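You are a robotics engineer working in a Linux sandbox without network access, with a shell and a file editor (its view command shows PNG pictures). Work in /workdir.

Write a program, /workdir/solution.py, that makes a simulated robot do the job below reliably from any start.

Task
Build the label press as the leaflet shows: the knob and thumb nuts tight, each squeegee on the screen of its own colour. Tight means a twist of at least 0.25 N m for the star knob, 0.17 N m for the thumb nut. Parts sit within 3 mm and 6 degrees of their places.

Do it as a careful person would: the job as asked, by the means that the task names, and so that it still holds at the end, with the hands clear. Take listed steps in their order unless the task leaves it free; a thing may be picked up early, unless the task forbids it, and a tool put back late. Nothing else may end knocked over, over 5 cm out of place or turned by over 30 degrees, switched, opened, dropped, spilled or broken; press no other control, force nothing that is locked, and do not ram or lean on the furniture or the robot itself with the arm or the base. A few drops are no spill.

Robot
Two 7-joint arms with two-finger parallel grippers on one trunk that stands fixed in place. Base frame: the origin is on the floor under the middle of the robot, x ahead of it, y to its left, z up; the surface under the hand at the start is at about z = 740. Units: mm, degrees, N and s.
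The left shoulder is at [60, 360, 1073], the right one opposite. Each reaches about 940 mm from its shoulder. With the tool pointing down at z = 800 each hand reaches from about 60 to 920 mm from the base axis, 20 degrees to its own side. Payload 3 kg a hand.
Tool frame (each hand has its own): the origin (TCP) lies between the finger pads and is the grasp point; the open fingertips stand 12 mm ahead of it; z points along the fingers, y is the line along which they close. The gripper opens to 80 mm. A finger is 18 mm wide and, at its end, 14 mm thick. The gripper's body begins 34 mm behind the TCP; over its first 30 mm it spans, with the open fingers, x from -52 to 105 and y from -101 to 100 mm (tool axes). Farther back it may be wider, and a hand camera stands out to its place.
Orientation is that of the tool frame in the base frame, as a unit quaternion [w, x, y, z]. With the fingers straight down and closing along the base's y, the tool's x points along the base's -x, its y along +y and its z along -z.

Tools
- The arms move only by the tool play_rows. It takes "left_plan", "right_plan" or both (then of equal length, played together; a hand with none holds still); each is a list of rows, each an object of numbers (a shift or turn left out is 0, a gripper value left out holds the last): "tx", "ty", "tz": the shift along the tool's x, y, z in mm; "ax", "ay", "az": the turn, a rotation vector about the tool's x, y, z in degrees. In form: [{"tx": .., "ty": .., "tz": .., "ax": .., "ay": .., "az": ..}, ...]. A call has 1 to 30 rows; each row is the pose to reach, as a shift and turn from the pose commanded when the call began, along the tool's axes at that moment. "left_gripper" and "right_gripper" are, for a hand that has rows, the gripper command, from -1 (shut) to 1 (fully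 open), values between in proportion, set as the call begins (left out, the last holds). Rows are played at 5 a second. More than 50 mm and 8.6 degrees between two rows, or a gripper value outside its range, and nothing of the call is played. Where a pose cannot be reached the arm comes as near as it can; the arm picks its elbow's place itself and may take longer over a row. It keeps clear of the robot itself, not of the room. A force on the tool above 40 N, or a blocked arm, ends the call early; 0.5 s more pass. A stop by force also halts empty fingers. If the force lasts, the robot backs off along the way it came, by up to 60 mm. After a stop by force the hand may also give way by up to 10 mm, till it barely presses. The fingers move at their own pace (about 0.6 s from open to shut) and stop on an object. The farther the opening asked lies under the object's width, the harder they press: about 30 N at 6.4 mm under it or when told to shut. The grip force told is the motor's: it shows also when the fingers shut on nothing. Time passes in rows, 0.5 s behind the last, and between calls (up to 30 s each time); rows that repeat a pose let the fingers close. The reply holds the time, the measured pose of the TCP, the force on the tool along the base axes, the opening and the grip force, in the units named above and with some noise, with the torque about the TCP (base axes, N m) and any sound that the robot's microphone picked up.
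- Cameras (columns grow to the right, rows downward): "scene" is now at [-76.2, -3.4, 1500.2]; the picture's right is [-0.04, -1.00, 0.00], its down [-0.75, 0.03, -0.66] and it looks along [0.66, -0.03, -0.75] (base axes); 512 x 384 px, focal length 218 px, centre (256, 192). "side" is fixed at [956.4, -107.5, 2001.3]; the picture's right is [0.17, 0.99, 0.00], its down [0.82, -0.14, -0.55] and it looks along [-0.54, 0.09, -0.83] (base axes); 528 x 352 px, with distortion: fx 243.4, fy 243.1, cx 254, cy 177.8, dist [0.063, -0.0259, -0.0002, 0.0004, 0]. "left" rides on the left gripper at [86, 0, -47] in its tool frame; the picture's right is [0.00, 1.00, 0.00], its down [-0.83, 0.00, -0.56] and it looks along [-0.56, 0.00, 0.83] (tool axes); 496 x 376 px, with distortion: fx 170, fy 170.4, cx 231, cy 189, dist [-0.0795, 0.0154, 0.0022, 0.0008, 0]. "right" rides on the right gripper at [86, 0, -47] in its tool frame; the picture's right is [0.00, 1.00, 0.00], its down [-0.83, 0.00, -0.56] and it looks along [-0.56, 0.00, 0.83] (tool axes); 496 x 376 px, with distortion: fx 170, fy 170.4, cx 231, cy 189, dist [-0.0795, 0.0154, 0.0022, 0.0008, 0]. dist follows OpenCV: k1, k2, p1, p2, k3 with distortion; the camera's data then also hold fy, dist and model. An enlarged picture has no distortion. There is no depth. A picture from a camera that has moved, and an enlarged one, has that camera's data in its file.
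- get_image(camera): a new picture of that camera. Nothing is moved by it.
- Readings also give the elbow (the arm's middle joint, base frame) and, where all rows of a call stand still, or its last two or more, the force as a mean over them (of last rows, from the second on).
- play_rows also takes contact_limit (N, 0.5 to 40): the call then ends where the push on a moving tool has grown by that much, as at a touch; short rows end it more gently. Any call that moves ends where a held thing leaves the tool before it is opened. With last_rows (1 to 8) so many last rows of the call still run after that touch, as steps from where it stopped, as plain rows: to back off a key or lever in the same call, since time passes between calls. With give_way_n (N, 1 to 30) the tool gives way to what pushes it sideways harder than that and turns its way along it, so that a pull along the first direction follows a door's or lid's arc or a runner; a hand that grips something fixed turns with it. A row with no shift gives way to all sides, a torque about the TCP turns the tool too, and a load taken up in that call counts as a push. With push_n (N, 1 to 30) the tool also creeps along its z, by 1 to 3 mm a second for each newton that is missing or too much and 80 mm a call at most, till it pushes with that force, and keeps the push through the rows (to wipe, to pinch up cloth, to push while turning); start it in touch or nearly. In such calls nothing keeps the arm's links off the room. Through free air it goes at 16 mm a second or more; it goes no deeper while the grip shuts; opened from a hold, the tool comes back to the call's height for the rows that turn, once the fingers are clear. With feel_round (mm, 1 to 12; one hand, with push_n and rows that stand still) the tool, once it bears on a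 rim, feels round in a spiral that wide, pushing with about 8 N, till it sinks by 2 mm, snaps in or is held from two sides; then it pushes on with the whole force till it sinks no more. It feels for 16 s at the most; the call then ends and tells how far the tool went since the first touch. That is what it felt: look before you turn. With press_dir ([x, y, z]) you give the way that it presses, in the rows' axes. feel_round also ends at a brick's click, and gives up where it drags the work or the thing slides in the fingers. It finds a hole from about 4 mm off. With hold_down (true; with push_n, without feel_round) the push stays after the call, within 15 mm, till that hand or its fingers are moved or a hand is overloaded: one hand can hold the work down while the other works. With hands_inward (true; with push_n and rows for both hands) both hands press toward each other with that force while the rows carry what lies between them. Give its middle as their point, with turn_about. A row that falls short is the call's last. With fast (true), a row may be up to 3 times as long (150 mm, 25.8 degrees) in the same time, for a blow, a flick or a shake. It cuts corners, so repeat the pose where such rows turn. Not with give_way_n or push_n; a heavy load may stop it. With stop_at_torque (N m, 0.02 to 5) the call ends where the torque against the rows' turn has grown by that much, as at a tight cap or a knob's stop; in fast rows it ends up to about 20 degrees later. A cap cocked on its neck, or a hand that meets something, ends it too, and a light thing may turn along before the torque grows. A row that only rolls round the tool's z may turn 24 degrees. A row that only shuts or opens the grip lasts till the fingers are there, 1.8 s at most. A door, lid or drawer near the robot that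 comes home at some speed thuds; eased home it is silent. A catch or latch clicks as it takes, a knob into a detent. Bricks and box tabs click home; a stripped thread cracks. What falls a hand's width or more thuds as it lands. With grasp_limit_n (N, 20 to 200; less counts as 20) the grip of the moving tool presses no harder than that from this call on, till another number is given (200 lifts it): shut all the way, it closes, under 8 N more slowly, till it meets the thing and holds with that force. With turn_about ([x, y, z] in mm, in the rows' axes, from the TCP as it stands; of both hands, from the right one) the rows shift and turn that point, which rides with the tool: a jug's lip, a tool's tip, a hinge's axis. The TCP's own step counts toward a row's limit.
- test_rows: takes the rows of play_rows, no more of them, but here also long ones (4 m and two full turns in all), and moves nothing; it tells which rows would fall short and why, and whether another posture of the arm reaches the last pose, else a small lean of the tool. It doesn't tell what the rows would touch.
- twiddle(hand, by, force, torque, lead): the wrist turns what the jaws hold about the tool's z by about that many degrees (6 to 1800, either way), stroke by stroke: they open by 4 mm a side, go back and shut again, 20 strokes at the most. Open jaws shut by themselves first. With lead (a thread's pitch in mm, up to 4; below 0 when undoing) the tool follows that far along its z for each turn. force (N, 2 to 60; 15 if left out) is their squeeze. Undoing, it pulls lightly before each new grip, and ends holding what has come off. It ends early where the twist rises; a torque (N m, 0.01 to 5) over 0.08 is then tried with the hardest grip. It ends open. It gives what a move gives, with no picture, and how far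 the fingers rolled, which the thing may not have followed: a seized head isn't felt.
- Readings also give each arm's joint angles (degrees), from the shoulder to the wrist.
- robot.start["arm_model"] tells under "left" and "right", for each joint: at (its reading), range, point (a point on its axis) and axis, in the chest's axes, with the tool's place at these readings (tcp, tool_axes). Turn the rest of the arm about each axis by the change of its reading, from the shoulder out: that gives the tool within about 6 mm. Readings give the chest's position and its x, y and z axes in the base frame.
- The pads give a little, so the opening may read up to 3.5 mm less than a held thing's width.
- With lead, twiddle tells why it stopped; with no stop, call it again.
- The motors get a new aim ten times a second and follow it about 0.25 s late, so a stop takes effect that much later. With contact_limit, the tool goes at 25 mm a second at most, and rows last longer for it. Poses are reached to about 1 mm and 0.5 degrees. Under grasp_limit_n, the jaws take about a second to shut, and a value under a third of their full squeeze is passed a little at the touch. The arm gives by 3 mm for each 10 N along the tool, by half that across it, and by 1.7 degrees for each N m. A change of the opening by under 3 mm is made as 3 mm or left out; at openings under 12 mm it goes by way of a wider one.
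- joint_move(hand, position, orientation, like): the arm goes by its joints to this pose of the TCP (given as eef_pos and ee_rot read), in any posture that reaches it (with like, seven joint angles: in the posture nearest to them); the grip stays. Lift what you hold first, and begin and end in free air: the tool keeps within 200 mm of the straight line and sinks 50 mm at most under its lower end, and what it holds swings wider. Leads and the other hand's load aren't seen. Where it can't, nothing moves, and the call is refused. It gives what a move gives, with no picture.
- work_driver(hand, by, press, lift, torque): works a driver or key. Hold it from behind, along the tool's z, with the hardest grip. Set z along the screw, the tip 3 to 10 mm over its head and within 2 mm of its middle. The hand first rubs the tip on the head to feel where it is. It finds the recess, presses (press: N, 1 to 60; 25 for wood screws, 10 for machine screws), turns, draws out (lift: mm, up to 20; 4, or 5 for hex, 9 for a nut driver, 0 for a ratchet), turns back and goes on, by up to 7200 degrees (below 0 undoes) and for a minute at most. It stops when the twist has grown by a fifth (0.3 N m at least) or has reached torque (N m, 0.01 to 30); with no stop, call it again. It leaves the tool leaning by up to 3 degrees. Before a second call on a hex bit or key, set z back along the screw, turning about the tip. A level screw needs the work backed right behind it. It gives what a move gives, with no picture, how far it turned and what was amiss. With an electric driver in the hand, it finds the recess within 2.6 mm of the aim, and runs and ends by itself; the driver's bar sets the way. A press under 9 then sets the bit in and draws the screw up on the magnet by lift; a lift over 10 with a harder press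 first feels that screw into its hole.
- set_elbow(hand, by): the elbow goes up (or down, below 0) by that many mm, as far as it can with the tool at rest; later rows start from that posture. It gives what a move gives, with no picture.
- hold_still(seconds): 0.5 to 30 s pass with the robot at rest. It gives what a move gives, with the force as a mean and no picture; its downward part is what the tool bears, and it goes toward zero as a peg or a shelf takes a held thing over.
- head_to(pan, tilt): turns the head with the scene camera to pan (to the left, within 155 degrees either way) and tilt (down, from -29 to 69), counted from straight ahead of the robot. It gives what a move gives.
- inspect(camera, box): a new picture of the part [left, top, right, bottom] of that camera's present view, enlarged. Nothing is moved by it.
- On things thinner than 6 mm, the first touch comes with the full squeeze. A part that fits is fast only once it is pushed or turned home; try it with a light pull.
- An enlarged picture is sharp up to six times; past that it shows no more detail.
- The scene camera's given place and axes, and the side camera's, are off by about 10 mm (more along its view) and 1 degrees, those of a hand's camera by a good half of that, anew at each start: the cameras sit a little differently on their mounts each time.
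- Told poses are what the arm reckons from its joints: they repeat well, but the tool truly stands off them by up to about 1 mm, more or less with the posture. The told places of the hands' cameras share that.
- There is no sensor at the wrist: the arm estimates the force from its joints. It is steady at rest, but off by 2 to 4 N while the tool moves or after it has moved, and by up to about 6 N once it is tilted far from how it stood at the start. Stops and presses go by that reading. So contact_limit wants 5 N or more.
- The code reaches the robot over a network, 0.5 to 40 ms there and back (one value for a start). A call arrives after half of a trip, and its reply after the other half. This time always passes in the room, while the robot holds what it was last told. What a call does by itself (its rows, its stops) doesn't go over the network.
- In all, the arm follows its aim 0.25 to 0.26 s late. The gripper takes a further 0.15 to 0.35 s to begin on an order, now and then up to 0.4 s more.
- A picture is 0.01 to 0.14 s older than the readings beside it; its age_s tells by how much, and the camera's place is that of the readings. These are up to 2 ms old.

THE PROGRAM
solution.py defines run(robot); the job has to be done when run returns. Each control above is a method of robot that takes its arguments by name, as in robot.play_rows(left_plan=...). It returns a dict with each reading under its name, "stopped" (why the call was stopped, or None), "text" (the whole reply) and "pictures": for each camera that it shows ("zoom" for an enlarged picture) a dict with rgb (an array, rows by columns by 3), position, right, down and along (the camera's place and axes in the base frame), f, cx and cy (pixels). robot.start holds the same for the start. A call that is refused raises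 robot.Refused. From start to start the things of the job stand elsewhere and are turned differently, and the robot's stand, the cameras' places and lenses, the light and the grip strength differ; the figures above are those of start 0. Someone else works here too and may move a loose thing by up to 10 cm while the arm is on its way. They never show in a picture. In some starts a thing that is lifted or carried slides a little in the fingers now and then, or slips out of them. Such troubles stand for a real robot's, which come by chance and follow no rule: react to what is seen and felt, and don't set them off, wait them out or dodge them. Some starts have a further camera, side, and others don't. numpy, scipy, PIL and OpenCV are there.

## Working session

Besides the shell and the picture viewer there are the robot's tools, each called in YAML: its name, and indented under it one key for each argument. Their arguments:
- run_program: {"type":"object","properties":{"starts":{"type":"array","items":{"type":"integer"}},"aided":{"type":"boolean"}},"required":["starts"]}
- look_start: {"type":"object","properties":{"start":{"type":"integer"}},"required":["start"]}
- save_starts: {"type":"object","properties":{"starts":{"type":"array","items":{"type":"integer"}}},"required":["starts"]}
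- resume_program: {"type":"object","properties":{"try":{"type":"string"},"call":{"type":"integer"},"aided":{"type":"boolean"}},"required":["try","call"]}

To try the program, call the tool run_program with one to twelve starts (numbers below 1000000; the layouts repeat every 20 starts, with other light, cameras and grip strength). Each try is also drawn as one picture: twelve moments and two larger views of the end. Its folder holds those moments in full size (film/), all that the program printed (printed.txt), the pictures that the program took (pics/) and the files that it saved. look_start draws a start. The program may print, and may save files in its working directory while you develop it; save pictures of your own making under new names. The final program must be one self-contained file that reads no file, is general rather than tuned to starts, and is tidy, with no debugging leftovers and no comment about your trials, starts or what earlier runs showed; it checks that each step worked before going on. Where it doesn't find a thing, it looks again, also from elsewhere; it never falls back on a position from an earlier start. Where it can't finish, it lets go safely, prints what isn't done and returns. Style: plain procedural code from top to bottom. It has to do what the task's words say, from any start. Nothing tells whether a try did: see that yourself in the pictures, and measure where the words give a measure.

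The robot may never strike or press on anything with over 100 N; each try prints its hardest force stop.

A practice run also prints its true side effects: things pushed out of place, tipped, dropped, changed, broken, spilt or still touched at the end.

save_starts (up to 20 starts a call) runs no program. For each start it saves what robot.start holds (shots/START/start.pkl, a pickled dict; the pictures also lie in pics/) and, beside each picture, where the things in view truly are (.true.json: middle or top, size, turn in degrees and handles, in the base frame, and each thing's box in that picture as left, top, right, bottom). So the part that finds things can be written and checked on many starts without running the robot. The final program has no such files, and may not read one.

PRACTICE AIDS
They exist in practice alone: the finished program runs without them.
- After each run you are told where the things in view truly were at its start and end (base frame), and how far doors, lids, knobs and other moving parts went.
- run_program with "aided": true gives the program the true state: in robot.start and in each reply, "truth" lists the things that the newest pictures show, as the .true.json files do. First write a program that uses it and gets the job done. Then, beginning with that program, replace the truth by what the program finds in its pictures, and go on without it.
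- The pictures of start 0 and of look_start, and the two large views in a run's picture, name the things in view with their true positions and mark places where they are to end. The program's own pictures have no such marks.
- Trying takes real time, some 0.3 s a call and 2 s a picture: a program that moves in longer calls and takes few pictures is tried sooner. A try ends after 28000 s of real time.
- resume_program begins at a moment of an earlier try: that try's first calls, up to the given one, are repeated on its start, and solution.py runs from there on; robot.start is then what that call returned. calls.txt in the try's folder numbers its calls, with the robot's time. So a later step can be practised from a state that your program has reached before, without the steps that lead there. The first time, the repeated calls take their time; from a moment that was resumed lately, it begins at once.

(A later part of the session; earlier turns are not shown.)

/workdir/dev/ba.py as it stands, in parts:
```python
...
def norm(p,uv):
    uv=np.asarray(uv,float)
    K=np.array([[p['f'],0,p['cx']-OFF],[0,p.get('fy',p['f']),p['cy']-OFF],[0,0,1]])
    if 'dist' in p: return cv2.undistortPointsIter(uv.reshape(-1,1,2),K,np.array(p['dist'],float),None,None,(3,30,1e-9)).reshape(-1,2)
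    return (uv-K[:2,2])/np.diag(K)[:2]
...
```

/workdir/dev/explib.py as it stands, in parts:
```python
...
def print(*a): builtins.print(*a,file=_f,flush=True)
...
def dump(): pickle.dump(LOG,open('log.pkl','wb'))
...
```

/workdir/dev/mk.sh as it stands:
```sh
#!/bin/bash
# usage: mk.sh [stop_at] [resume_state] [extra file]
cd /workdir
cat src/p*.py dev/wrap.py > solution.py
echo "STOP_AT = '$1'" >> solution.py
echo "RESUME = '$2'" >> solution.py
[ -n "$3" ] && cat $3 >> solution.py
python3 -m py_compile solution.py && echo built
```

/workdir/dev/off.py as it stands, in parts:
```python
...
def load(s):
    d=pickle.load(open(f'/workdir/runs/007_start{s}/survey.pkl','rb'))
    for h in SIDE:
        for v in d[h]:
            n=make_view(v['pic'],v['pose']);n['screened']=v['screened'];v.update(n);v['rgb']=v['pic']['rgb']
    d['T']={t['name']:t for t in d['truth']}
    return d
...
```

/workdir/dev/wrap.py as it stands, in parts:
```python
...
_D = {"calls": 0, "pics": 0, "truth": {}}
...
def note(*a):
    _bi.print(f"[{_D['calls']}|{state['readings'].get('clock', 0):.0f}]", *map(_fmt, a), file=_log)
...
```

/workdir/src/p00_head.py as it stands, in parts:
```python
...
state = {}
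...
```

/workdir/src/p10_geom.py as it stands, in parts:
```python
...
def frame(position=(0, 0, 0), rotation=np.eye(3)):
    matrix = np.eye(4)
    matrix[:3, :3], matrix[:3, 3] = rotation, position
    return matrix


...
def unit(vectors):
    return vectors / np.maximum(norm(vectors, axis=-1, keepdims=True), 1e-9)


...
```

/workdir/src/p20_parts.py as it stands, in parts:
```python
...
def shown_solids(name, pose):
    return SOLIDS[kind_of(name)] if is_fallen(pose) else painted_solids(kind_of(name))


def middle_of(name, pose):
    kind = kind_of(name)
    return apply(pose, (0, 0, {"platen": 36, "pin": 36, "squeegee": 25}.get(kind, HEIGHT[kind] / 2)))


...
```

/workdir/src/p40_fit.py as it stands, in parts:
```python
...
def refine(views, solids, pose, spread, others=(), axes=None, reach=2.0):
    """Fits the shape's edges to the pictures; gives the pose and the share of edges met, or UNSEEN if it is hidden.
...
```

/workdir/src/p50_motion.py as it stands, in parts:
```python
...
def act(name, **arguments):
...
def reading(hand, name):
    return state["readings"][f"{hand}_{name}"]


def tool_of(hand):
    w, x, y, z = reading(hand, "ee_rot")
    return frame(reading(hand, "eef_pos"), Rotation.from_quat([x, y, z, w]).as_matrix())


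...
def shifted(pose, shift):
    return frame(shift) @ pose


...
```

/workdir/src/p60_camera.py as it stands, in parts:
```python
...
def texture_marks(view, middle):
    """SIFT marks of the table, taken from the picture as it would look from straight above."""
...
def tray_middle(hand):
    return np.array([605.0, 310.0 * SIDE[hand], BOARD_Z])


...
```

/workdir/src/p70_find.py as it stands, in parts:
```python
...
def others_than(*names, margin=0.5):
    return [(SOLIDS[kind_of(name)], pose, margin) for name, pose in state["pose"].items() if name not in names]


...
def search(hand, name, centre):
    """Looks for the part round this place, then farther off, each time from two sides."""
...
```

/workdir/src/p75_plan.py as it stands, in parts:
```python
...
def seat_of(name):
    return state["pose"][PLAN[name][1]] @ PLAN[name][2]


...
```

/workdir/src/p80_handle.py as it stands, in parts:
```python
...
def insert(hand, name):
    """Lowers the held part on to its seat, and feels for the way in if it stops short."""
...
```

```bash
cd /workdir; cat > dev/skew2.py <<'E'
import pickle,sys,glob,os,numpy as np
A={"black": 0.0, "red": 90.0, "yellow": 180.0, "blue": 270.0}
for d in sorted(glob.glob(f'runs/{sys.argv[1]}_*')):
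    last={};first={}
    for i in sorted(int(os.path.basename(f)[:-4]) for f in glob.glob(f'{d}/v/*.pkl')):
        v=pickle.load(open(f'{d}/v/{i}.pkl','rb'))
        for t in v['truth']:
            if t['centre'][2]>790 and t['centre'][2]<840 or 'base' in t['name']: last[t['name']]=t
    H=v['state']['pose']['hub']; hy=np.degrees(np.arctan2(H[1,0],H[0,0])); hub=last['cross hub']
    out=[]
    for c in ("red","yellow","black","blue"):
        a=np.radians(hy+A[c]); R=np.array([[np.cos(a),np.sin(a)],[-np.sin(a),np.cos(a)]])
        s=last[f'{c} label screen']; q=last.get(f'{c} label squeegee',s)
        e=R@(np.array(s['centre'][:2])-hub['centre'][:2])+[0,96]; e2=R@(np.array(q['centre'][:2])-hub['centre'][:2])+[0,162]
        out.append(f"{c[:3]} {e[0]:+.1f},{e[1]:+.1f} {(s['yaw']-hy-A[c]+180)%360-180:+.1f}d sq{e2[0]:+.1f}")
    b=[t for n,t in last.items() if 'base' in n][0]
    print(d[-2:],f"hub{hy:.1f}/{hub['yaw']:.0f} base{b['yaw']:.0f}",' | '.join(out))
E
python3 dev/skew2.py 028; sed -n 418,440p runs/028_start61/log.txt | cut -c1-200
```

```text
61 hub-83.6/-84 base-84 red -1.7,+0.6 -0.4d sq-2.1 | yel -0.6,+1.5 -0.4d sq-2.0 | bla +0.3,+0.4 +0.6d sq+0.9 | blu -0.6,+1.5 -0.4d sq+1.0
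62 hub-82.7/-83 base-83 red -0.1,+0.2 -0.3d sq-0.4 | yel -0.1,+0.2 -0.3d sq-0.5 | bla +0.0,+1.2 -0.3d sq+0.7 | blu +0.0,+1.2 -0.3d sq-1.4
63 hub-80.4/-80 base-80 red +0.2,+0.6 -0.6d sq+0.0 | yel -0.0,-0.3 +0.4d sq+1.0 | bla -0.0,-0.3 -0.6d sq+0.0 | blu -0.0,-0.3 +0.4d sq+1.0
65 hub-79.7/-80 base-79 red -0.1,+0.5 -0.3d sq-0.9 | yel -0.2,-0.5 -0.3d sq-1.0 | bla +0.1,+1.5 -0.3d sq-0.9 | blu -1.0,+0.7 -0.3d sq-0.9
66 hub-73.0/-73 base-73 red +0.8,-0.5 -0.0d sq+0.5 | yel -1.1,+0.1 -0.0d sq+0.5 | bla -0.2,-0.2 -0.0d sq-1.7 | blu -0.2,-0.2 -0.0d sq+1.5
68 hub-95.0/-96 base-95 red -1.6,+0.5 -1.0d sq-1.9 | yel -0.6,+0.6 -1.0d sq-0.8 | bla -2.5,-0.6 -1.0d sq-4.8 | blu -1.6,+0.5 -1.0d sq-0.9
69 hub-81.0/-84 base-84 red -5.1,-0.4 -3.0d sq-8.5 | yel -7.1,-0.1 -4.0d sq-12.4 | bla -8.1,+0.1 -6.0d sq-16.4 | blu -2.1,-0.9 +0.0d sq-2.4
71 hub-92.4/-93 base-92 red -1.1,+0.9 -0.6d sq+0.7 | yel -0.1,+0.9 -0.6d sq-1.3 | bla -0.0,-0.1 -0.6d sq-1.3 | blu -0.1,+0.9 -0.6d sq-0.3
73 hub-76.6/-76 base-77 red +0.8,+0.2 +0.6d sq+1.6 | yel -1.6,-1.3 -2.4d sq-4.7 | bla -1.3,-0.3 -2.4d sq-4.7 | blu +0.8,+0.2 +0.6d sq+0.6
75 hub-74.8/-75 base-74 red -0.2,-0.3 -0.2d sq-1.2 | yel -1.1,-0.0 -0.2d sq-2.4 | bla +0.1,+0.7 -0.2d sq+1.0 | blu -0.9,+0.9 -0.2d sq-1.2
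78 hub-82.6/-83 base-83 red -0.3,+0.2 -0.4d sq-1.9 | yel -0.3,+0.2 -0.4d sq-1.8 | bla -0.3,+0.2 -0.4d sq-0.9 | blu -1.3,+0.4 -0.4d sq-0.8
79 hub-73.0/-73 base-74 red +0.1,+0.8 -0.0d sq+0.8 | yel -0.2,-0.2 -0.0d sq+0.5 | bla -0.2,-0.2 -0.0d sq-0.2 | blu +0.1,+0.8 -0.0d sq-1.4
[1024|1863] twiddle 40 60 0.22 ['fingers rolled: 2.0', 'strokes: 2', 'stopped: the twist at the wrist rose to the torque asked for'] [-0.22  0.36 18.72] -80 37.10 grip 43.70
[1029|1868]    fit nut [144] sup 0.84 d <0.04 0.12 0.85 | -0.27 -0.54 0.00> at [570.29  61.12 812.73] -173.60 tilt 1
[1029|1868] height blue nut sup 0.84 <0.04 0.12 0.85 | -0.27 -0.54 0.00>
[1030|1872] == state red squeegee
[1030|1872] PLAN red squeegee tilt 0 low 750.00 lean 0 direct
[1034|1878]    true 145 red label squeegee [728. 209. 769.] -1.00 tilt 0 in tool [ 68.67  -2.76 140.29] 
[1034|1878]    fit squeegee [145] sup 0.99 d <-0.22 -0.73 -0.01 | 0.00 0.00 0.21> at [727.43 208.31 749.99] -0.80 tilt 0
[1038|1882]    true 146 red label squeegee [728. 209. 769.] -1.00 tilt 0 in tool [-1.06  0.55 41.3 ] 
[1038|1882]    fit squeegee [145, 146] sup 0.97 d <0.04 0.04 -0.19 | 0.00 -0.00 -0.15> at [727.48 208.35 749.8 ] -0.90 tilt 0
[1038|1882]    fit squeegee [146] sup 0.97 d <0.06 0.04 -0.01 | 0.00 -0.00 -0.01> at [727.54 208.39 749.79] -0.90 tilt 0
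[1045|1891]   stopped play_rows stopped in row 1 (left hand): the force on the tool passed its limit at 40 N (the readings [727.2 208.2 782.7] [-1.2  0.3  1. ] [ 8.  46.6  5.5 93.5 -6.2 40.  15.6]  ar
[1047|1892]    true 147 red label squeegee [728. 208. 769.] -1.00 tilt 1 in tool [-0.75 -0.19 13.7 ] 
[1047|1892]    fit squeegee [147] sup 1.00 d <0.02 -0.35 0.25 | -0.02 0.00 0.33> at [727.55 208.03 750.04] -0.60 tilt 0
[1052|1898]    true 148 red label squeegee [ 650. -155.  896.] 6.00 tilt 1 in tool [-1.13  0.24 13.5 ] held
[1052|1898]    fit screen [148] sup 0.72 d <-2.18 0.03 -0.16 | -0.00 0.00 -0.01> at [586.02 -97.72 801.64] 6.40 tilt 0
[1056|1902]    true 149 red label squeegee [ 593. -164.  862.] 6.00 tilt 1 in tool [-0.57  0.21 13.8 ] held
[1056|1902]    fit screen [148, 149] sup 0.82 d <0.06 0.16 -1.39 | -0.04 0.04 0.06> at [586.07 -97.58 800.25] 6.50 tilt 0
[1059|1907]   stopped play_rows stopped in row 12 (left hand): the force on the tool changed by as much as was asked; the  [ 593.3 -163.2  858. ]
[1060|1908] engaged? red squeegee 10.08 [0.1 1.5 1.3]
[1061|1908]    true 150 red label squeegee [ 594. -163.  845.] 6.00 tilt 1 in tool [-0.66  0.07 13.  ] held
[1061|1908]    fit squeegee [150] sup 0.87 d <-0.21 -0.17 -0.20 | 0.04 0.23 -0.01> at [ 593.32 -163.35  825.56] 6.50 tilt 0
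[1061|1908] height red squeegee sup 0.87 <-0.21 -0.17 10.30 | 0.04 0.23 -0.01>
[1062|1911] FEEL ['stops so far: 1, the hardest at 40 N', 'stopped in row 2 (left hand): it sank and bears again, or is held from two sides; the commanded pose is now the measured one'] stopped in row
```

```bash
cd /workdir; grep -nE "== state (black nut|blue nut|red squeegee)" runs/028_start69/log.txt; sed -n '826,836p' runs/028_start69/calls.txt | cut -c1-160; sed -n '/== state black nut/,/== state blue nut/p' runs/028_start69/log.txt | cut -c1-190; for s in 61 62 63 65 66 68 69 71 73 75 78 79; do echo -n "$s:$(grep -m1 -E 'twiddle 40' runs/028_start$s/log.txt | awk '{print $NF}') "; done
```

```text
375:[831|1495] == state black nut
388:[925|1660] == state blue nut
401:[1020|1832] == state red squeegee
826 1490.0 s twiddle
827 1491.3 s play_rows
828 1492.8 s play_rows
829 1493.9 s play_rows
830 1494.9 s hold_still
831 1494.9 s inspect
832 1497.6 s play_rows
833 1499.3 s play_rows
834 1500.3 s hold_still
835 1500.3 s inspect
836 1501.3 s play_rows
[831|1495] == state black nut
[831|1495] PLAN black nut tilt 0 low 749.00 lean 0 direct
[835|1500]    fit nut [125] sup 0.80 d <0.14 0.81 -0.01 | -0.00 -0.00 0.00> at [ 488.25 -215.63  748.98] 0.00 tilt 0
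[839|1504]    fit nut [125, 126] sup 0.85 d <0.10 0.14 -1.81 | -0.00 0.00 0.00> at [ 488.36 -215.49  747.17] 0.00 tilt 0
[839|1504]    fit nut [126] sup 0.87 d <0.02 0.08 -0.02 | -0.00 0.00 0.00> at [ 488.37 -215.41  747.14] 0.00 tilt 0
[846|1512]    fit nut [127] sup 0.90 d <0.20 0.19 -0.05 | 0.00 0.01 0.15> at [ 488.45 -215.15  747.09] 0.20 tilt 0
[851|1518]    fit hub [128] sup 0.84 d <0.54 -0.02 -0.01 | -0.00 0.00 -0.01> at [577.9  -11.57 791.15] -83.60 tilt 0
[855|1522]    fit hub [128, 129] sup 0.79 d <-0.03 0.29 -0.16 | 0.01 -0.01 -0.21> at [577.87 -11.28 790.99] -83.80 tilt 0
[858|1527]   stopped play_rows stopped in row 13 (right hand): the force on the tool changed by as much as was asked; the [514.2 -18.3 830.1]
[859|1528] engaged? black nut 6.28 [-1.1 -0.8 -0.1]
[920|1655] twiddle 40 60 0.22 ['fingers rolled: 2.0', 'strokes: 2', 'stopped: the twist at the wrist rose to the torque asked for'] [ 0.25  0.18 18.58] 104 37.10 grip 33.40
[925|1660]    fit nut [130] sup 0.81 d <0.09 -0.40 0.10 | 0.50 -0.12 0.00> at [513.86 -18.32 809.12] -83.80 tilt 0
[925|1660] height black nut sup 0.81 <0.09 -0.40 0.10 | 0.50 -0.12 0.00>
[925|1660] == state blue nut
61:43.90 62:27.80 63:32.40 65:30.20 66:26.70 68:24.40 69:32.90 71:23.70 73:28.80 75:33.50 78:39.60 79:33.00 
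```

```bash
cd /workdir
cat > dev/mkstate.py <<'E'
import pickle,sys,glob
run,vid,call=sys.argv[1:4]
s=pickle.load(open(glob.glob(f'runs/{run}/state_*.pkl')[0],'rb'))
v=pickle.load(open(f'runs/{run}/v/{vid}.pkl','rb'))
s.update(v['state']); s['fitted']=s['fitted']+[v['part']]*(v['part'] not in s['fitted']); s['held']=None
pickle.dump(s,open(f'dev/state_{call}.pkl','wb')); print(s['fitted'])
E
python3 dev/mkstate.py 028_start69 124 831
cat > dev/x_skew.py <<'E'
_roll2 = roll
def _peek(tag):
    r = act("inspect", camera="right", box=[100, 60, 400, 290])
    c = _D["part"].split()[0]
    note("PEEK", tag, [(t["name"][:6], t["centre"], t["yaw"], t["tilt"]) for t in r["truth"] if t["name"] == c + " label screen" or "hub" in t["name"]], reading("right", "torque"), reading("right", "wrist_force"), tool_of("right")[:3, 3] - seat_of(_D["part"])[:3, 3])
def roll(hand, degrees, sink):
    if degrees > 0:
        for k in range(3):
            _roll2(hand, degrees / 3, sink * (k == 0)); _peek(round(degrees / 3))
    else: _roll2(hand, degrees, sink)
E
dev/mk.sh "red squeegee" /workdir/dev/state_831.pkl dev/x_skew.py
```

```text
['base', 'platen', 'spacer', 'ring', 'hub', 'pin', 'collar', 'knob', 'red screen', 'yellow screen', 'black screen', 'blue screen', 'red nut', 'yellow nut']
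built
```

resume_program:
  try: "028_start69"
  call: 831
  aided: true

```text
start 69: the program ran to its end; ended at 1867 s after 294 calls; force stops 0; side effects: none; picture: runs/029_start69/film.png
truly, at the start (base frame, mm): press base middle [593.0, -15.0, 793.0], turned -103.0 degrees; label platen middle [720.0, -437.0, 771.0], turned -94.0 degrees; spacer tube middle [629.0, -441.0, 764.0], turned -94.0 degrees; brass ring middle [560.0, -216.0, 754.0], turned -94.0 degrees; white collar middle [555.0, -285.0, 753.0], turned -94.0 degrees; cross hub middle [683.0, -289.0, 764.0], turned -94.0 degrees; lock pin middle [550.0, -435.0, 774.0], turned -94.0 degrees; black label screen middle [717.0, 415.0, 762.0], turned -92.0 degrees; black label squeegee middle [667.0, 202.0, 769.0], turned -2.0 degrees; red label screen middle [713.0, 297.0, 762.0], turned -92.0 degrees; red label squeegee middle [747.0, 200.0, 769.0], turned -2.0 degrees; yellow label screen middle [551.0, 420.0, 762.0], turned -92.0 degrees; yellow label squeegee middle [507.0, 207.0, 769.0], turned -2.0 degrees; blue label screen middle [547.0, 302.0, 762.0], turned -92.0 degrees; blue label squeegee middle [587.0, 205.0, 769.0], turned -2.0 degrees; star knob middle [545.0, -360.0, 759.0], turned -94.0 degrees
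truly, at the end (base frame, mm): press base middle [527.0, -17.0, 793.0], turned -84.0 degrees; label platen middle [454.0, -25.0, 775.0], turned -83.0 degrees; spacer tube middle [577.0, -12.0, 768.0], turned -56.0 degrees; brass ring middle [577.0, -11.0, 788.0], turned -89.0 degrees; white collar middle [577.0, -12.0, 827.0], turned -57.0 degrees; cross hub middle [577.0, -12.0, 808.0], turned -84.0 degrees; lock pin middle [545.0, -50.0, 796.0], turned -56.0 degrees; black label screen middle [481.0, -22.0, 814.0], turned -84.0 degrees; black label squeegee middle [667.0, 202.0, 769.0], turned -2.0 degrees; red label screen middle [587.0, -107.0, 814.0], turned 6.0 degrees; red label squeegee middle [747.0, 200.0, 769.0], turned -2.0 degrees; yellow label screen middle [673.0, -3.0, 814.0], turned 95.0 degrees; yellow label squeegee middle [507.0, 207.0, 769.0], turned -2.0 degrees; blue label screen middle [564.0, 84.0, 814.0], turned -171.0 degrees; blue label squeegee middle [587.0, 205.0, 769.0], turned -2.0 degrees; star knob middle [577.0, -12.0, 841.0], turned -131.0 degrees
Stopped: dev stop
Not done: red squeegee, yellow squeegee, black squeegee, blue squeegee
```

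```bash
cd /workdir; grep -E "PEEK|twiddle|== state" runs/029_start69/log.txt | sed -E 's/\x27//g; s/\.0,/,/g; s/\.0\]/]/g' | cut -c1-175 | awk 'NR%1==0' | sed -n '1,3p;22,38p;56,74p'
```

```text
[832|1498] == state black nut
[862|1533] PEEK 20 [(cross , [577, -12, 808], -84, 0), (black , [482, -23, 814], -83, 0)] [ 0.23 -0.02  0.14] [-0.7 -3.2  2.1] [-0.35  0.43 21.5 ]
[864|1534] PEEK 20 [(cross , [577, -12, 808], -84, 0), (black , [482, -23, 814], -83, 0)] [ 0.13 -0.11  0.03] [-1.9 -1.1  3.4] [-0.35  0.53 21.5 ]
[930|1610] PEEK 80 [(cross , [577, -12, 808], -84, 0), (black , [481, -22, 814], -83, 0)] [ 0.22 -0.09 -0.04] [-3.8  0.5  1.7] [-0.85  0.63 18.6 ]
[935|1618] PEEK 80 [(cross , [577, -12, 808], -84, 0), (black , [481, -22, 814], -83, 0)] [ 0.03 -0.12  0.03] [-2.4 -0.5  3. ] [-0.55 -0.27 18.9 ]
[937|1620] PEEK 80 [(cross , [577, -12, 808], -84, 0), (black , [481, -22, 814], -83, 0)] [ 0.1  -0.01 -0.05] [-3.8 -1.1  3.7] [-0.95 -0.07 18.7 ]
[939|1621] PEEK 80 [(cross , [577, -12, 808], -84, 0), (black , [481, -22, 814], -83, 0)] [-0.05 -0.21 -0.01] [-6.  -0.5  2.3] [-0.85  0.13 18.4 ]
[944|1629] PEEK 80 [(cross , [577, -12, 808], -84, 0), (black , [481, -22, 814], -83, 0)] [ 0.15 -0.01  0.13] [-1.4 -1.7  2.9] [-0.45 -0.27 18.7 ]
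[946|1631] PEEK 80 [(cross , [577, -12, 808], -84, 0), (black , [481, -22, 814], -83, 0)] [ 0.1  -0.22  0.12] [-3.5 -0.9  0.2] [-0.75 -0.17 18.5 ]
[948|1632] PEEK 80 [(cross , [577, -12, 808], -84, 0), (black , [481, -22, 814], -84, 0)] [0.07 0.05 0.08] [-4.3 -0.5  0.3] [-0.55  0.13 18.5 ]
[953|1640] PEEK 80 [(cross , [577, -12, 808], -84, 0), (black , [481, -22, 814], -84, 0)] [ 0.1  -0.02  0.01] [-0.5 -2.7  4.6] [-0.35 -0.57 19.1 ]
[955|1642] PEEK 80 [(cross , [577, -12, 808], -84, 0), (black , [481, -22, 814], -84, 0)] [ 0.03 -0.09  0.15] [-4.8 -2.7  5.1] [-1.05 -0.27 18.8 ]
[957|1643] PEEK 80 [(cross , [577, -12, 808], -84, 0), (black , [481, -22, 814], -84, 0)] [ 0.15 -0.02  0.11] [ 1.2 -3.2 -0.2] [ 0.25 -1.17 18.5 ]
[962|1651] PEEK 80 [(cross , [577, -12, 808], -84, 0), (black , [481, -22, 814], -84, 0)] [ 0.31 -0.16  0.17] [-0.2 -0.5  0.2] [-0.65 -0.07 18.4 ]
[964|1653] PEEK 80 [(cross , [577, -12, 808], -84, 0), (black , [481, -22, 814], -84, 0)] [ 0.28 -0.08  0.17] [-1.1 -1.   0.7] [-0.35  0.13 18.4 ]
[966|1654] PEEK 80 [(cross , [577, -12, 808], -84, 0), (black , [481, -22, 814], -84, 0)] [-0.08  0.11  0.09] [-0.9 -1.1  1. ] [-0.55 -0.27 18.5 ]
[970|1671] twiddle 40 60 0.22 [fingers rolled: 2, strokes: 2, stopped: the twist at the wrist rose to the torque asked for] [-0.15  0.23 18.9 ] 108 36.40 grip 33.20
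[975|1676] == state blue nut
[1005|1714] PEEK 50 [(cross , [577, -12, 808], -84, 0), (blue l, [567, 83, 814], -174, 0)] [0.12 0.01 0.1 ] [-1.2 -2.2  4. ] [ 0.41  0.43 20.33]
[1007|1715] PEEK 50 [(cross , [577, -12, 808], -84, 0), (blue l, [567, 83, 814], -174, 0)] [ 0.27 -0.1   0.08] [ 1.2 -1.9  2. ] [ 0.61 -0.07 20.23]
[1075|1792] PEEK 80 [(cross , [577, -12, 808], -84, 0), (blue l, [564, 84, 814], -171, 0)] [ 0.03 -0.19  0.06] [-2.1 -1.5  1.7] [-0.09 -0.07 18.43]
[1077|1794] PEEK 80 [(cross , [577, -12, 808], -84, 0), (blue l, [564, 84, 814], -171, 0)] [ 0.31 -0.23  0.06] [-2.6 -3.2  3.3] [-0.19  0.13 18.33]
[1082|1802] PEEK 80 [(cross , [577, -12, 808], -84, 0), (blue l, [564, 84, 814], -171, 0)] [ 0.38 -0.28  0.08] [-3.3 -3.2  3.1] [ 0.01 -0.57 19.03]
[1084|1804] PEEK 80 [(cross , [577, -12, 808], -84, 0), (blue l, [564, 84, 814], -171, 0)] [ 0.08 -0.21 -0.04] [-2.  -2.3  1.8] [-0.19 -0.37 18.83]
[1086|1806] PEEK 80 [(cross , [577, -12, 808], -84, 0), (blue l, [564, 84, 814], -171, 0)] [ 0.04 -0.14  0.06] [-2.4 -0.5  3.7] [-0.09  0.03 18.63]
[1091|1813] PEEK 80 [(cross , [577, -12, 808], -84, 0), (blue l, [564, 84, 814], -171, 0)] [ 0.3  -0.16  0.04] [-1.4 -2.3  4.2] [-0.09  0.03 18.63]
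[1093|1815] PEEK 80 [(cross , [577, -12, 808], -84, 0), (blue l, [564, 84, 814], -171, 0)] [ 0.17 -0.11  0.06] [-1.3 -1.7  2.8] [ 0.31  0.13 18.53]
[1095|1816] PEEK 80 [(cross , [577, -12, 808], -84, 0), (blue l, [564, 84, 814], -171, 0)] [ 0.3  -0.14  0.03] [-0.6 -2.1  0.5] [ 0.21 -0.17 18.33]
[1100|1824] PEEK 80 [(cross , [577, -12, 808], -84, 0), (blue l, [564, 84, 814], -171, 0)] [ 0.06 -0.08  0.12] [-1.7 -2.9  3.8] [-0.09 -0.17 19.03]
[1102|1826] PEEK 80 [(cross , [577, -12, 808], -84, 0), (blue l, [564, 84, 814], -171, 0)] [ 0.02 -0.21  0.27] [-1.4 -3.1  4.2] [ 0.01 -0.17 18.63]
[1104|1827] PEEK 80 [(cross , [577, -12, 808], -84, 0), (blue l, [564, 84, 814], -171, 0)] [ 0.11 -0.15  0.14] [-2.8 -2.   4.4] [ 0.01 -0.37 18.63]
[1109|1835] PEEK 80 [(cross , [577, -12, 808], -84, 0), (blue l, [564, 84, 814], -171, 0)] [ 0.25 -0.09  0.25] [-1.5 -4.9  0.9] [ 0.11 -0.77 18.33]
[1111|1836] PEEK 80 [(cross , [577, -12, 808], -84, 0), (blue l, [564, 84, 814], -171, 0)] [ 0.17 -0.15  0.1 ] [-0.4 -1.4  3.4] [ 0.41  0.03 18.63]
[1113|1838] PEEK 80 [(cross , [577, -12, 808], -84, 0), (blue l, [564, 84, 814], -171, 0)] [ 0.21 -0.21  0.21] [-0.6 -1.3  1.9] [ 0.11  0.03 18.63]
[1117|1856] twiddle 40 60 0.22 [fingers rolled: 2, strokes: 2, stopped: the twist at the wrist rose to the torque asked for] [ 0.11  0.03 18.83] -82 37.40 grip 33.00
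[1123|1866] == state red squeegee
```

```bash
cd /workdir; sed -n '/== state blue nut/,$p' runs/029_start69/log.txt | grep -vE "fit " | sed -E 's/\x27//g; s/\.0,/,/g; s/\.0\]/]/g; s/\(cross[^)]*\), //' | cut -c1-150 | head -30; nproc; uptime
```

```text
[975|1676] == state blue nut
[975|1676] PLAN blue nut tilt 0 low 749.00 lean 0 direct
[1002|1712]   stopped play_rows stopped in row 16 (right hand): the force on the tool changed by as much as was asked; the [570.   53.2 829.6]
[1003|1712] engaged? blue nut 6.10 [-1.1 -0.4  1.3]
[1005|1714] PEEK 50 [(blue l, [567, 83, 814], -174, 0)] [0.12 0.01 0.1 ] [-1.2 -2.2  4. ] [ 0.41  0.43 20.33]
[1007|1715] PEEK 50 [(blue l, [567, 83, 814], -174, 0)] [ 0.27 -0.1   0.08] [ 1.2 -1.9  2. ] [ 0.61 -0.07 20.23]
[1009|1716] PEEK 50 [(blue l, [567, 83, 814], -174, 0)] [ 0.05 -0.06  0.02] [-1.4 -3.6  3.6] [ 0.31 -0.97 20.13]
[1018|1728] PEEK 80 [(blue l, [567, 83, 814], -174, 0)] [ 0.31 -0.06 -0.06] [-0.3 -2.7  2.5] [-0.09 -0.27 18.63]
[1020|1729] PEEK 80 [(blue l, [567, 83, 814], -174, 0)] [ 0.2  -0.1   0.02] [-3.3 -3.3  3.6] [-0.39 -0.17 18.43]
[1022|1731] PEEK 80 [(blue l, [569, 83, 814], -177, 0)] [ 0.17 -0.13  0.08] [-0.9 -2.   1.9] [-0.39  0.13 18.33]
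[1027|1739] PEEK 80 [(blue l, [565, 84, 814], -171, 0)] [ 0.04 -0.09  0.06] [-1.3 -4.   4. ] [ 0.11 -1.07 18.73]
[1029|1740] PEEK 80 [(blue l, [565, 84, 814], -171, 0)] [ 0.1  -0.26  0.04] [-5.9 -3.8  3.5] [-0.69 -0.47 18.43]
[1031|1742] PEEK 80 [(blue l, [567, 84, 814], -174, 0)] [ 0.27 -0.39  0.  ] [-6.5 -3.9  2.2] [-0.49  0.43 18.23]
[1042|1755] PEEK 80 [(blue l, [564, 84, 814], -171, 0)] [ 0.11 -0.22  0.01] [-1.5 -1.4  3.1] [ 0.01  0.13 18.63]
[1044|1756] PEEK 80 [(blue l, [566, 84, 814], -173, 0)] [ 0.01 -0.09  0.11] [-1.  -0.9  2.6] [ 0.21  0.03 18.53]
[1046|1758] PEEK 80 [(blue l, [569, 85, 814], -177, 0)] [ 0.32 -0.12  0.05] [-1.5 -1.9  2.6] [ 0.11 -0.07 18.43]
[1051|1766] PEEK 80 [(blue l, [564, 84, 814], -171, 0)] [ 0.12 -0.1  -0.01] [-1.2 -1.4  3.8] [ 0.31 -0.57 18.53]
[1053|1768] PEEK 80 [(blue l, [564, 84, 814], -171, 0)] [0.4  0.03 0.11] [-1.4 -2.   2.5] [-0.09 -0.37 18.63]
[1055|1769] PEEK 80 [(blue l, [569, 85, 814], -176, 0)] [ 0.24 -0.19  0.06] [-2.  -1.8  3.7] [ 0.01  0.23 18.33]
[1064|1780] PEEK 80 [(blue l, [564, 84, 814], -171, 0)] [ 0.03 -0.33  0.04] [-3.  -1.   3.7] [-0.09 -0.47 19.03]
[1066|1782] PEEK 80 [(blue l, [564, 84, 814], -171, 0)] [ 0.2  -0.28  0.04] [-3.5 -2.   4.8] [-0.29 -0.27 18.83]
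[1068|1783] PEEK 80 [(blue l, [564, 84, 814], -171, 0)] [ 0.2  -0.22  0.04] [-1.5 -1.9  2. ] [-0.09  0.13 18.33]
[1073|1791] PEEK 80 [(blue l, [564, 84, 814], -171, 0)] [ 0.09 -0.17 -0.05] [-1.7 -3.3  3.3] [ 0.11 -0.17 18.73]
[1075|1792] PEEK 80 [(blue l, [564, 84, 814], -171, 0)] [ 0.03 -0.19  0.06] [-2.1 -1.5  1.7] [-0.09 -0.07 18.43]
[1077|1794] PEEK 80 [(blue l, [564, 84, 814], -171, 0)] [ 0.31 -0.23  0.06] [-2.6 -3.2  3.3] [-0.19  0.13 18.33]
[1082|1802] PEEK 80 [(blue l, [564, 84, 814], -171, 0)] [ 0.38 -0.28  0.08] [-3.3 -3.2  3.1] [ 0.01 -0.57 19.03]
[1084|1804] PEEK 80 [(blue l, [564, 84, 814], -171, 0)] [ 0.08 -0.21 -0.04] [-2.  -2.3  1.8] [-0.19 -0.37 18.83]
[1086|1806] PEEK 80 [(blue l, [564, 84, 814], -171, 0)] [ 0.04 -0.14  0.06] [-2.4 -0.5  3.7] [-0.09  0.03 18.63]
[1091|1813] PEEK 80 [(blue l, [564, 84, 814], -171, 0)] [ 0.3  -0.16  0.04] [-1.4 -2.3  4.2] [-0.09  0.03 18.63]
[1093|1815] PEEK 80 [(blue l, [564, 84, 814], -171, 0)] [ 0.17 -0.11  0.06] [-1.3 -1.7  2.8] [ 0.31  0.13 18.53]
2
 04:07:46 up  1:32,  0 users,  load average: 0.00, 0.00, 0.00
```

```bash
cd /workdir
cat > dev/zbias.py <<'E'
import pickle,sys,glob,re,numpy as np,cv2,itertools
sys.path.insert(0,'/workdir/dev')
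src=''.join(open(f).read() for f in sorted(glob.glob('/workdir/src/p*.py'))); exec(src)
def load(d,i):
    v=pickle.load(open(f'{d}/v/{i}.pkl','rb')); v['image']=cv2.GaussianBlur(cv2.imdecode(v['png'],1).astype(np.float32),(0,0),0.9); return v
for d in sorted(glob.glob(f'/workdir/runs/{sys.argv[1]}_*')):
    log=open(d+'/log.txt').read()
    z={'right':[], 'left':[]}
    for m in re.finditer(r'fit (\w+) \[(\d+), (\d+)\] sup ([\d.]+) .* at \[\s*([-\d.]+)\s+([-\d.]+)\s+([-\d.]+)\s*\]',log):
        k,zz=m[1],float(m[7]); true={'pin':751,'squeegee':750}.get(k,749)
        if abs(zz-true)<6 and k!='base': z['left' if k in('screen','squeegee') else 'right'].append(zz-true)
    hub=[float(m[1])-792.7 for m in re.finditer(r'fit hub \[\d+, \d+\] .* at \[\s*[-\d.]+\s+[-\d.]+\s+(79[\d.]+|78[\d.]+)\s*\]',log)]
    out=[]
    mount=load(d,40)['state']['mount']
    for hand,ids in (('right',range(1,7)),('left',None)):
        if ids is None:
            ids=[i for i in range(7,30) if pickle.load(open(f'{d}/v/{i}.pkl','rb'))['hand']=='left'][:6]
        V=[load(d,i) for i in ids]
        for v in V: v['pose']=v['tool']@mount[hand]
        M=[texture_marks(v,tray_middle(hand)) for v in V]; H=[]
        for (v,a),(w,b) in itertools.combinations(zip(V,M),2):
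            f=[(m.queryIdx,m.trainIdx) for m,s in cv2.BFMatcher().knnMatch(a[2],b[2],k=2) if m.distance<.78*s.distance and norm(a[0][m.queryIdx]-b[0][m.trainIdx])<45]
            if not f: continue
            i,j=np.array(f).T; r1=a[1][i]@v['pose'][:3,:3].T; r2=b[1][j]@w['pose'][:3,:3].T; n=np.cross(r1,r2); o=(w['pose']-v['pose'])[:3,3]
            t=(np.cross(o,r2)*n).sum(1)/(n*n).sum(1); ok=(np.abs(unit(n)@o)<1)&(norm(n,axis=1)>.25)
            H+=list((v['pose'][2,3]+t*r1[:,2])[ok])
        H=np.array(H); c,e=np.histogram(H,np.arange(734,758,2.0))
        out.append(f"{hand[0]} fit {np.median(z[hand]):+.1f}±{np.std(z[hand]):.1f} marks {np.median(H[abs(H-749)<4.5])-749:+.1f} {' '.join(map(str,c))}")
    print(d[-2:],f"hub {np.median(hub[-4:]):+.1f}",' | '.join(out),flush=True)
E
time python3 dev/zbias.py 028
```

```text
61 hub +1.2 r fit +1.0±0.9 marks +0.9 0 0 10 36 8 1 38 419 379 57 43 | l fit -0.2±0.1 marks +0.9 1 0 22 20 5 8 86 421 351 61 16
62 hub -0.6 r fit -0.9±0.2 marks +0.2 1 0 22 36 8 7 89 637 215 26 21 | l fit +0.0±1.1 marks +0.7 0 0 30 26 5 7 63 490 408 46 16
63 hub -0.3 r fit -0.5±0.3 marks +0.0 0 1 39 55 2 18 126 697 148 39 28 | l fit -0.4±0.2 marks +1.6 0 1 4 33 16 4 29 241 514 123 23
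65 hub +0.2 r fit -0.1±0.2 marks -0.2 1 2 58 30 4 13 111 496 89 22 27 | l fit +0.8±0.2 marks +0.9 1 0 8 29 3 7 49 499 400 37 10
66 hub -0.5 r fit -0.7±0.2 marks +0.4 0 1 37 59 5 7 59 626 203 33 19 | l fit +0.3±0.6 marks -0.5 0 7 66 26 7 27 277 619 71 18 13
68 hub +0.0 r fit -0.4±1.2 marks +0.2 0 1 23 78 4 9 55 727 149 17 17 | l fit -0.1±2.0 marks +0.9 0 3 30 22 2 5 52 694 627 47 6
69 hub -1.6 r fit -1.8±0.2 marks -1.0 2 18 51 11 2 33 574 487 63 33 36 | l fit +0.7±0.6 marks +0.1 0 1 23 18 2 9 213 762 265 20 9
71 hub +1.4 r fit +1.0±0.2 marks +0.1 0 4 38 46 10 12 135 615 163 23 25 | l fit -1.7±0.3 marks -0.4 1 4 32 15 8 30 308 557 141 12 15
73 hub -0.8 r fit -1.5±0.8 marks -0.1 0 7 39 66 13 27 208 730 130 22 29 | l fit +1.1±0.4 marks +1.5 1 0 6 33 7 3 19 364 605 83 16
75 hub +2.7 r fit +2.3±0.9 marks +0.9 0 3 31 48 3 3 60 440 401 28 25 | l fit +1.4±0.1 marks +0.2 0 5 44 10 9 17 136 600 267 29 6
78 hub +0.3 r fit +0.0±0.2 marks -0.8 1 7 39 20 9 29 251 311 54 23 33 | l fit -0.2±0.3 marks +0.9 1 1 2 57 3 4 37 833 724 37 6
79 hub -0.2 r fit -0.4±1.5 marks -1.0 0 8 85 7 1 19 431 452 28 11 31 | l fit +0.2±0.8 marks +1.4 0 0 5 18 9 6 34 285 476 137 27
real	0m28.588s
user	0m37.429s
sys	0m2.314s
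```

```bash
cd /workdir; sed -n '/== state black squeegee/,/== state blue squeegee/p' runs/028_start69/log.txt | grep -E "fit screen|locate|PRINT" | cut -c1-170 | sed -n '1,9p;$p'; sed -n '/== state black squeegee/,/== state blue squeegee/p' runs/028_start69/log.txt | grep -E "fit screen" | tail -3 | cut -c1-170;  for s in 61 62 63 65 66 68 69 71 73 75 78 79; do echo "$s: $(sed -n '/== state red squeegee/,$p' runs/028_start$s/log.txt | grep -E 'fit screen \[[0-9]+\]' | head -4| sed -E 's/.*sup ([0-9.]+) d <([^ ]+) ([^ ]+) .*/\1(\2,\3)/' | tr '\n' ' ')"; done
```

```text
[1108|1939]    fit screen [152] sup 0.43 d <-1.02 1.10 0.04 | 0.00 -0.01 -2.55> at [481.06 -20.64 799.22] -86.30 tilt 0
[1114|1948]    fit screen [153, 154] sup 0.52 d <0.05 0.44 0.01 | -0.00 -0.00 -0.30> at [556.52 138.65 799.26] 8.50 tilt 0
[1114|1948]    fit screen [153, 154] sup 0.62 d <1.10 -0.23 0.02 | -0.00 -0.00 0.84> at [565.07  83.98 799.27] -170.90 tilt 0
[1114|1948] locate blue screen True <565.07 83.98 799.27 | 0.00 -0.00 -170.93>
[1117|1955]    fit screen [155] sup 0.38 d <-1.34 0.26 0.03 | 0.00 0.00 -2.92> at [481.07 -20.5  799.3 ] -83.80 tilt 0
[1117|1955] PRINT black squeegee: the black screen is not where it was
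[1121|1960]    fit screen [156] sup 0.37 d <-1.06 0.39 0.02 | 0.00 0.00 -2.91> at [481.35 -20.37 799.29] -83.80 tilt 0
[1127|1968]    fit screen [157, 158] sup 0.51 d <0.41 -0.63 0.01 | -0.00 -0.00 -0.27> at [556.48 138.85 799.28] 8.60 tilt 0
[1127|1968]    fit screen [157, 158] sup 0.59 d <0.15 0.18 0.02 | -0.00 -0.00 0.88> at [565.22  84.16 799.29] -170.90 tilt 0
[1526|2581]    fit screen [248, 249] sup 0.53 d <-0.62 0.41 1.37 | -0.01 -0.02 -1.66> at [480.99 -18.97 800.92] -86.40 tilt 0
[1474|2501]    fit screen [239] sup 0.36 d <-1.00 0.26 0.04 | -0.00 0.00 -2.84> at [480.87 -20.28 799.57] -83.90 tilt 0
[1522|2577]    fit screen [248] sup 0.45 d <-0.26 1.16 0.02 | 0.00 -0.00 -3.73> at [481.61 -19.38 799.54] -84.80 tilt 0
[1526|2581]    fit screen [248, 249] sup 0.53 d <-0.62 0.41 1.37 | -0.01 -0.02 -1.66> at [480.99 -18.97 800.92] -86.40 tilt 0
61: 0.72(-2.18,0.03) 0.65(-1.83,-0.54) 0.59(-0.72,0.53) 0.69(-0.99,-0.37) 
62: 0.84(-0.07,1.39) 0.75(-0.54,1.39) 0.77(0.33,0.60) 0.77(-0.38,-0.31) 
63: 0.86(0.90,1.52) 0.75(0.77,2.22) 0.85(1.51,-1.36) 0.81(1.09,0.12) 
65: 0.84(-1.84,0.93) 0.65(-1.04,-0.45) 0.78(-0.34,1.51) 0.77(-0.40,0.12) 
66: 0.77(-1.40,-1.22) 0.81(-1.17,-2.32) 0.83(-1.33,0.64) 0.77(-0.21,-0.03) 
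68: 0.90(2.95,-3.46) 0.82(-1.03,0.23) 0.82(-0.05,2.32) 0.82(0.99,-0.54) 
69: 0.57(-1.26,-0.82) 0.48(-2.77,2.52) 0.43(-1.02,1.10) 0.38(-1.34,0.26) 
71: 0.57(0.29,1.09) 0.51(-0.29,1.44) 0.59(0.40,0.72) 0.61(0.08,0.34) 
73: 0.60(-4.32,0.01) 0.63(1.10,-1.96) 0.64(-0.72,0.14) 0.66(-0.58,-1.61) 
75: 0.74(3.60,-0.31) 0.66(1.63,0.95) 0.64(-1.06,0.55) 0.74(-0.46,0.00) 
78: 0.84(3.66,0.22) 0.83(-1.31,-0.08) 0.77(-1.25,1.64) 0.86(-0.33,-0.15) 
79: 0.79(-0.51,0.11) 0.77(0.45,-0.83) 0.74(-0.27,0.70) 0.79(0.52,-0.63) 
```

```bash
cd /workdir; cat > dev/zb2.py <<'E'
import re,glob,sys
for d in sorted(glob.glob(f'/workdir/runs/{sys.argv[1]}_*')):
    L=open(d+'/log.txt').read().splitlines(); o=[]; take=False
    for l in L:
        if 'PLAN' in l or 'SLIDE' in l: take=True
        m=re.search(r'fit (\w+) \[(\d+), (\d+)\] sup ([\d.]+) .* at \[\s*([-\d.]+)\s+([-\d.]+)\s+([-\d.]+)\s*\]',l)
        if m and take:
            take=False; true={'pin':751,'squeegee':750,'base':740}.get(m[1],749)
            o.append(f"{m[1][:2]}{float(m[7])-true:+.1f}"+('' if float(m[4])>.7 else '?'))
    print(d[-2:],' '.join(o))
E
python3 dev/zb2.py 028
```

```text
61 ba+1.5 ba+1.5 ba+1.4 ba+1.9 ba+1.3 ba+1.9 ba+1.2 ba+1.2 pl+1.1 sp+1.0 ri+0.9 ri+0.9 hu+1.0 pi+0.5 co+1.0 kn+1.6 sc-0.3 sc-0.2 sc-0.2? sc+0.0 nu+1.3 nu+0.8 nu+1.0 nu+0.9 sq-0.2 sq+0.1 sq-0.4 sq-0.3
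62 ba-0.4 ba-0.6 ba-0.6 ba-0.2 ba-0.5 ba-0.2 ba-0.2 ba-0.3 pl-0.9 sp-0.6 ri-0.7 hu-0.8 pi-1.2 co-0.6 kn-1.0 sc+0.0 sc-0.1 sc+1.0? sc+0.1 nu-1.0 nu-1.1 nu-1.4 nu-0.7 sq-2.8 sq+0.4 sq-1.4 sq+0.2
63 ba-0.5 ba-0.1 ba-0.2 ba+0.0 ba-0.0 ba-0.0 ba+0.1 ba-0.2 pl-0.3 sp-0.3 ri-0.4 hu-0.4 pi-0.8 co-0.5 kn-0.4 sc-0.4? sc-0.7 sc-0.1 sc-0.4? nu-1.0 nu-1.2 nu-1.0 nu-0.5 sq-0.7 sq-0.1 sq-0.5? sq-0.6?
65 ba+0.6 ba+0.7 pl-0.5 sp-0.0 ri+0.2 hu-0.1 pi-0.6 co-0.1 kn-0.3 sc+0.9 sc+0.8 sc+1.0 sc+0.8 nu-0.2 nu-0.4 nu-0.1 nu+0.1 sq+0.4 sq+0.7 sq+0.8 sq+0.8
66 ba-0.3 ba+0.2 ba-0.2 ba+0.1 ba-0.5 ba-0.1 ba-0.4 ba-0.3 pl-0.6 sp-0.7 ri-0.5 hu-0.7 pi-1.0 co-0.5 kn-0.7 sc+0.3 sc+0.2 sc+0.0 sc+0.4 nu-0.8 nu-0.7 nu-0.9 nu-0.5 sq+0.4 sq+0.3 sq-1.7 sq+0.3
68 ba+0.7 ba-0.4 ba-0.1 ba+1.2 ba+0.2 ba+0.3 ba+0.2 ba+0.4 pl-0.5 sp-0.1? ri-0.4 hu-0.2 pi-0.6 co+0.3? co-0.4 kn-0.2 sc+0.0 sc-0.0 sc-0.1? sc+0.4 nu-0.5 nu-1.3 nu-1.0 nu-0.5 sq-3.7 sq-1.6 sq-5.0 sq+0.6
69 ba-1.4 ba-1.1 ba-1.3 ba-1.5 ba-0.8 ba-1.5 ba-0.9 ba-0.9 pl-1.6 sp-1.5 ri-1.6 hu-1.9 pi-2.0 co-1.7 kn-1.5 sc+0.8 sc+1.0 sc+1.5? sc+0.8 nu-2.0 nu-1.9 nu-1.8 nu-1.8 sq+1.1 sq+1.0 sq-1.3 sq+0.8 sq+0.6 sq+1.0 sq+1.0 sq+0.7 sq+0.7 sq+1.0
71 ba+0.6 ba+2.0 ba+1.7 ba+1.6 ba+1.6 ba+1.8 ba+1.7 ba+1.8 pl+1.1 sp+1.0 ri+1.5 hu+1.2 pi+1.2 co+1.0 kn+1.1 sc-1.7 sc-1.8 sc-1.7? sc-1.7 nu+0.7 nu+1.0 nu+0.5 nu+0.9 sq-1.3 sq-1.4 sq-1.9 sq-1.0
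73 ba-0.6 ba-0.9 ba-0.8 ba-0.4 ba-0.5 ba-1.0 ba-0.3 ba-0.4 pl-1.7 sp-1.4 ri-1.6 hu-1.4 pi-1.8 co-1.7 kn-1.7 sc+0.8 sc+1.1 sc+1.3? sc+1.1 nu-1.5? nu-1.2 nu-3.9? nu-1.3 nu-1.5 sq+0.7 sq+1.7 sq+0.3 sq+1.4
75 ba+3.2 ba+3.4 ba+2.6 ba+2.9 ba+3.0 ba+2.8 pl+2.4 sp+0.5? sp+2.5 ri+2.4 hu+2.5 pi+2.0 co+2.4 kn+2.3 sc+1.4 sc+1.3 sc+1.7? sc+1.2 nu+2.2 nu+2.0 nu+2.3 nu+2.0 sq+1.4 sq+1.5 sq+1.2 sq+1.3
78 ba+0.5 ba+0.5 ba+0.7 ba+0.8 ba+1.1 ba+0.9 ba+1.2 ba+0.5 pl+0.0? sp+0.2? ri+0.2 hu+0.2 pi+0.4? co-0.1 kn+0.3 sc-0.4 sc+0.0 sc+0.0 sc-0.3 nu-0.0 nu-0.0? nu-0.5 nu-0.0 sq-0.9 sq+0.3 sq-0.3 sq-0.1
79 ba+0.2 ba+0.3 ba+0.0 pl-0.4 sp-0.2 ri-0.7 hu-0.8 pi-0.3 co-0.4 kn-0.3 sc+0.0 sc+0.0? sc-0.0? sc+0.3 nu-0.8 nu-3.6? nu-0.6 nu-0.1 nu-0.7 sq+0.2 sq+0.3 sq+2.6 sq+0.3?
```

```bash
cd /workdir; cat > dev/sq.py <<'E'
import pickle,sys,glob,re,numpy as np,cv2,itertools
src=''.join(open(f).read() for f in sorted(glob.glob('/workdir/src/p*.py'))); exec(src)
np.set_printoptions(suppress=True,precision=1,linewidth=200)
def load(d,i):
    v=pickle.load(open(f'{d}/v/{i}.pkl','rb')); v['image']=cv2.GaussianBlur(cv2.imdecode(v['png'],1).astype(np.float32),(0,0),0.9); return v
for s in sys.argv[1:]:
    d=f'/workdir/runs/028_start{s}'; log=open(d+'/log.txt').read()
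    for m in list(re.finditer(r'fit squeegee \[(\d+), (\d+)\]',log))[:4]:
        a,c=load(d,m[1]),load(d,m[2]); state.update(c['state']); name=c['part']; pose=state['pose'][name]
        t=[t for t in c['truth'] if name.split()[0] in t['name'] and 'squee' in t['name']][0]
        sight=unit((pose-a['pose'])[:3,3]); o=[]
        for k in (0,-4.5,4.5,-9,9):
            P=shifted(pose,k*sight); p,sup=refine([a,c],shown_solids(name,P),P,(2,2,1.5,.05,.05,2),others_than(name),frame(middle_of(name,P)),2.0)
            o.append(f"{sup:.2f}:{p[2,3]-750:+.1f}")
        sect=log[m.end():]; sect=sect[:sect.find('== state')] 
        print(s,name[:4],' '.join(o),'FEEL' if 'FEEL' in sect else '')
E
python3 dev/sq.py 62 66 68 79 63
```

```text
62 red  0.63:-0.1 0.61:+0.0 0.72:-2.8 0.53:+3.3 0.70:-3.2 
62 yell 0.94:+0.4 0.94:+0.4 0.56:-4.4 0.42:+7.1 0.62:-9.2 
62 blac 0.95:+0.1 0.95:+0.1 0.96:-1.4 0.72:+1.3 0.78:-2.2 FEEL
62 blue 0.95:+0.2 0.94:+0.2 0.66:-4.1 0.39:+6.1 0.49:-8.6 FEEL
66 red  0.97:+0.4 0.97:+0.5 0.97:+0.4 0.81:+1.8 0.76:-1.6 
66 yell 0.99:+0.3 0.58:+2.5 0.51:-3.1 0.45:+8.9 0.51:-7.9 FEEL
66 blac 0.90:-0.2 0.95:+0.2 0.92:-1.1 0.92:+0.3 0.95:-1.7 
66 blue 0.91:+0.3 0.62:+2.1 0.59:-1.8 0.42:+7.6 0.50:-7.8 FEEL
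68 red  0.66:+0.4 0.66:+0.4 0.72:-2.8 0.61:+8.5 0.73:-3.7 FEEL
68 yell 0.73:+0.1 0.71:+0.2 0.77:-1.6 0.69:+9.6 0.64:-7.8 
68 blac 0.72:+0.2 0.72:+0.3 0.75:-4.7 0.52:+7.7 0.79:-5.0 FEEL
68 blue 0.78:+0.6 0.78:+0.7 0.69:-3.8 0.46:+5.2 0.58:-10.1 FEEL
79 red  0.86:+0.3 0.84:+0.8 0.87:+0.2 0.60:+6.2 0.62:-6.4 
79 yell 0.99:+0.3 0.63:+2.1 0.62:-3.8 0.42:+8.0 0.54:-9.2 
79 blac 0.71:+0.2 0.53:+1.8 0.70:+0.1 0.72:+2.6 0.59:-6.4 FEEL
79 blue 0.60:+0.3 0.53:+2.8 0.50:+0.2 0.54:+3.4 0.48:-7.9 
63 red  0.87:-0.7 0.83:-0.4 0.87:-0.8 0.52:+6.3 0.85:-1.3 
63 yell 0.94:-0.1 0.60:+2.9 0.68:-1.9 0.42:+6.9 0.61:-8.2 FEEL
63 blac 0.64:-0.4 0.49:+1.6 0.65:-0.5 0.53:+2.2 0.38:-6.7 FEEL
63 blue 0.69:-0.6 0.63:+3.3 0.67:-3.3 0.46:+7.5 0.61:-8.4 FEEL
```

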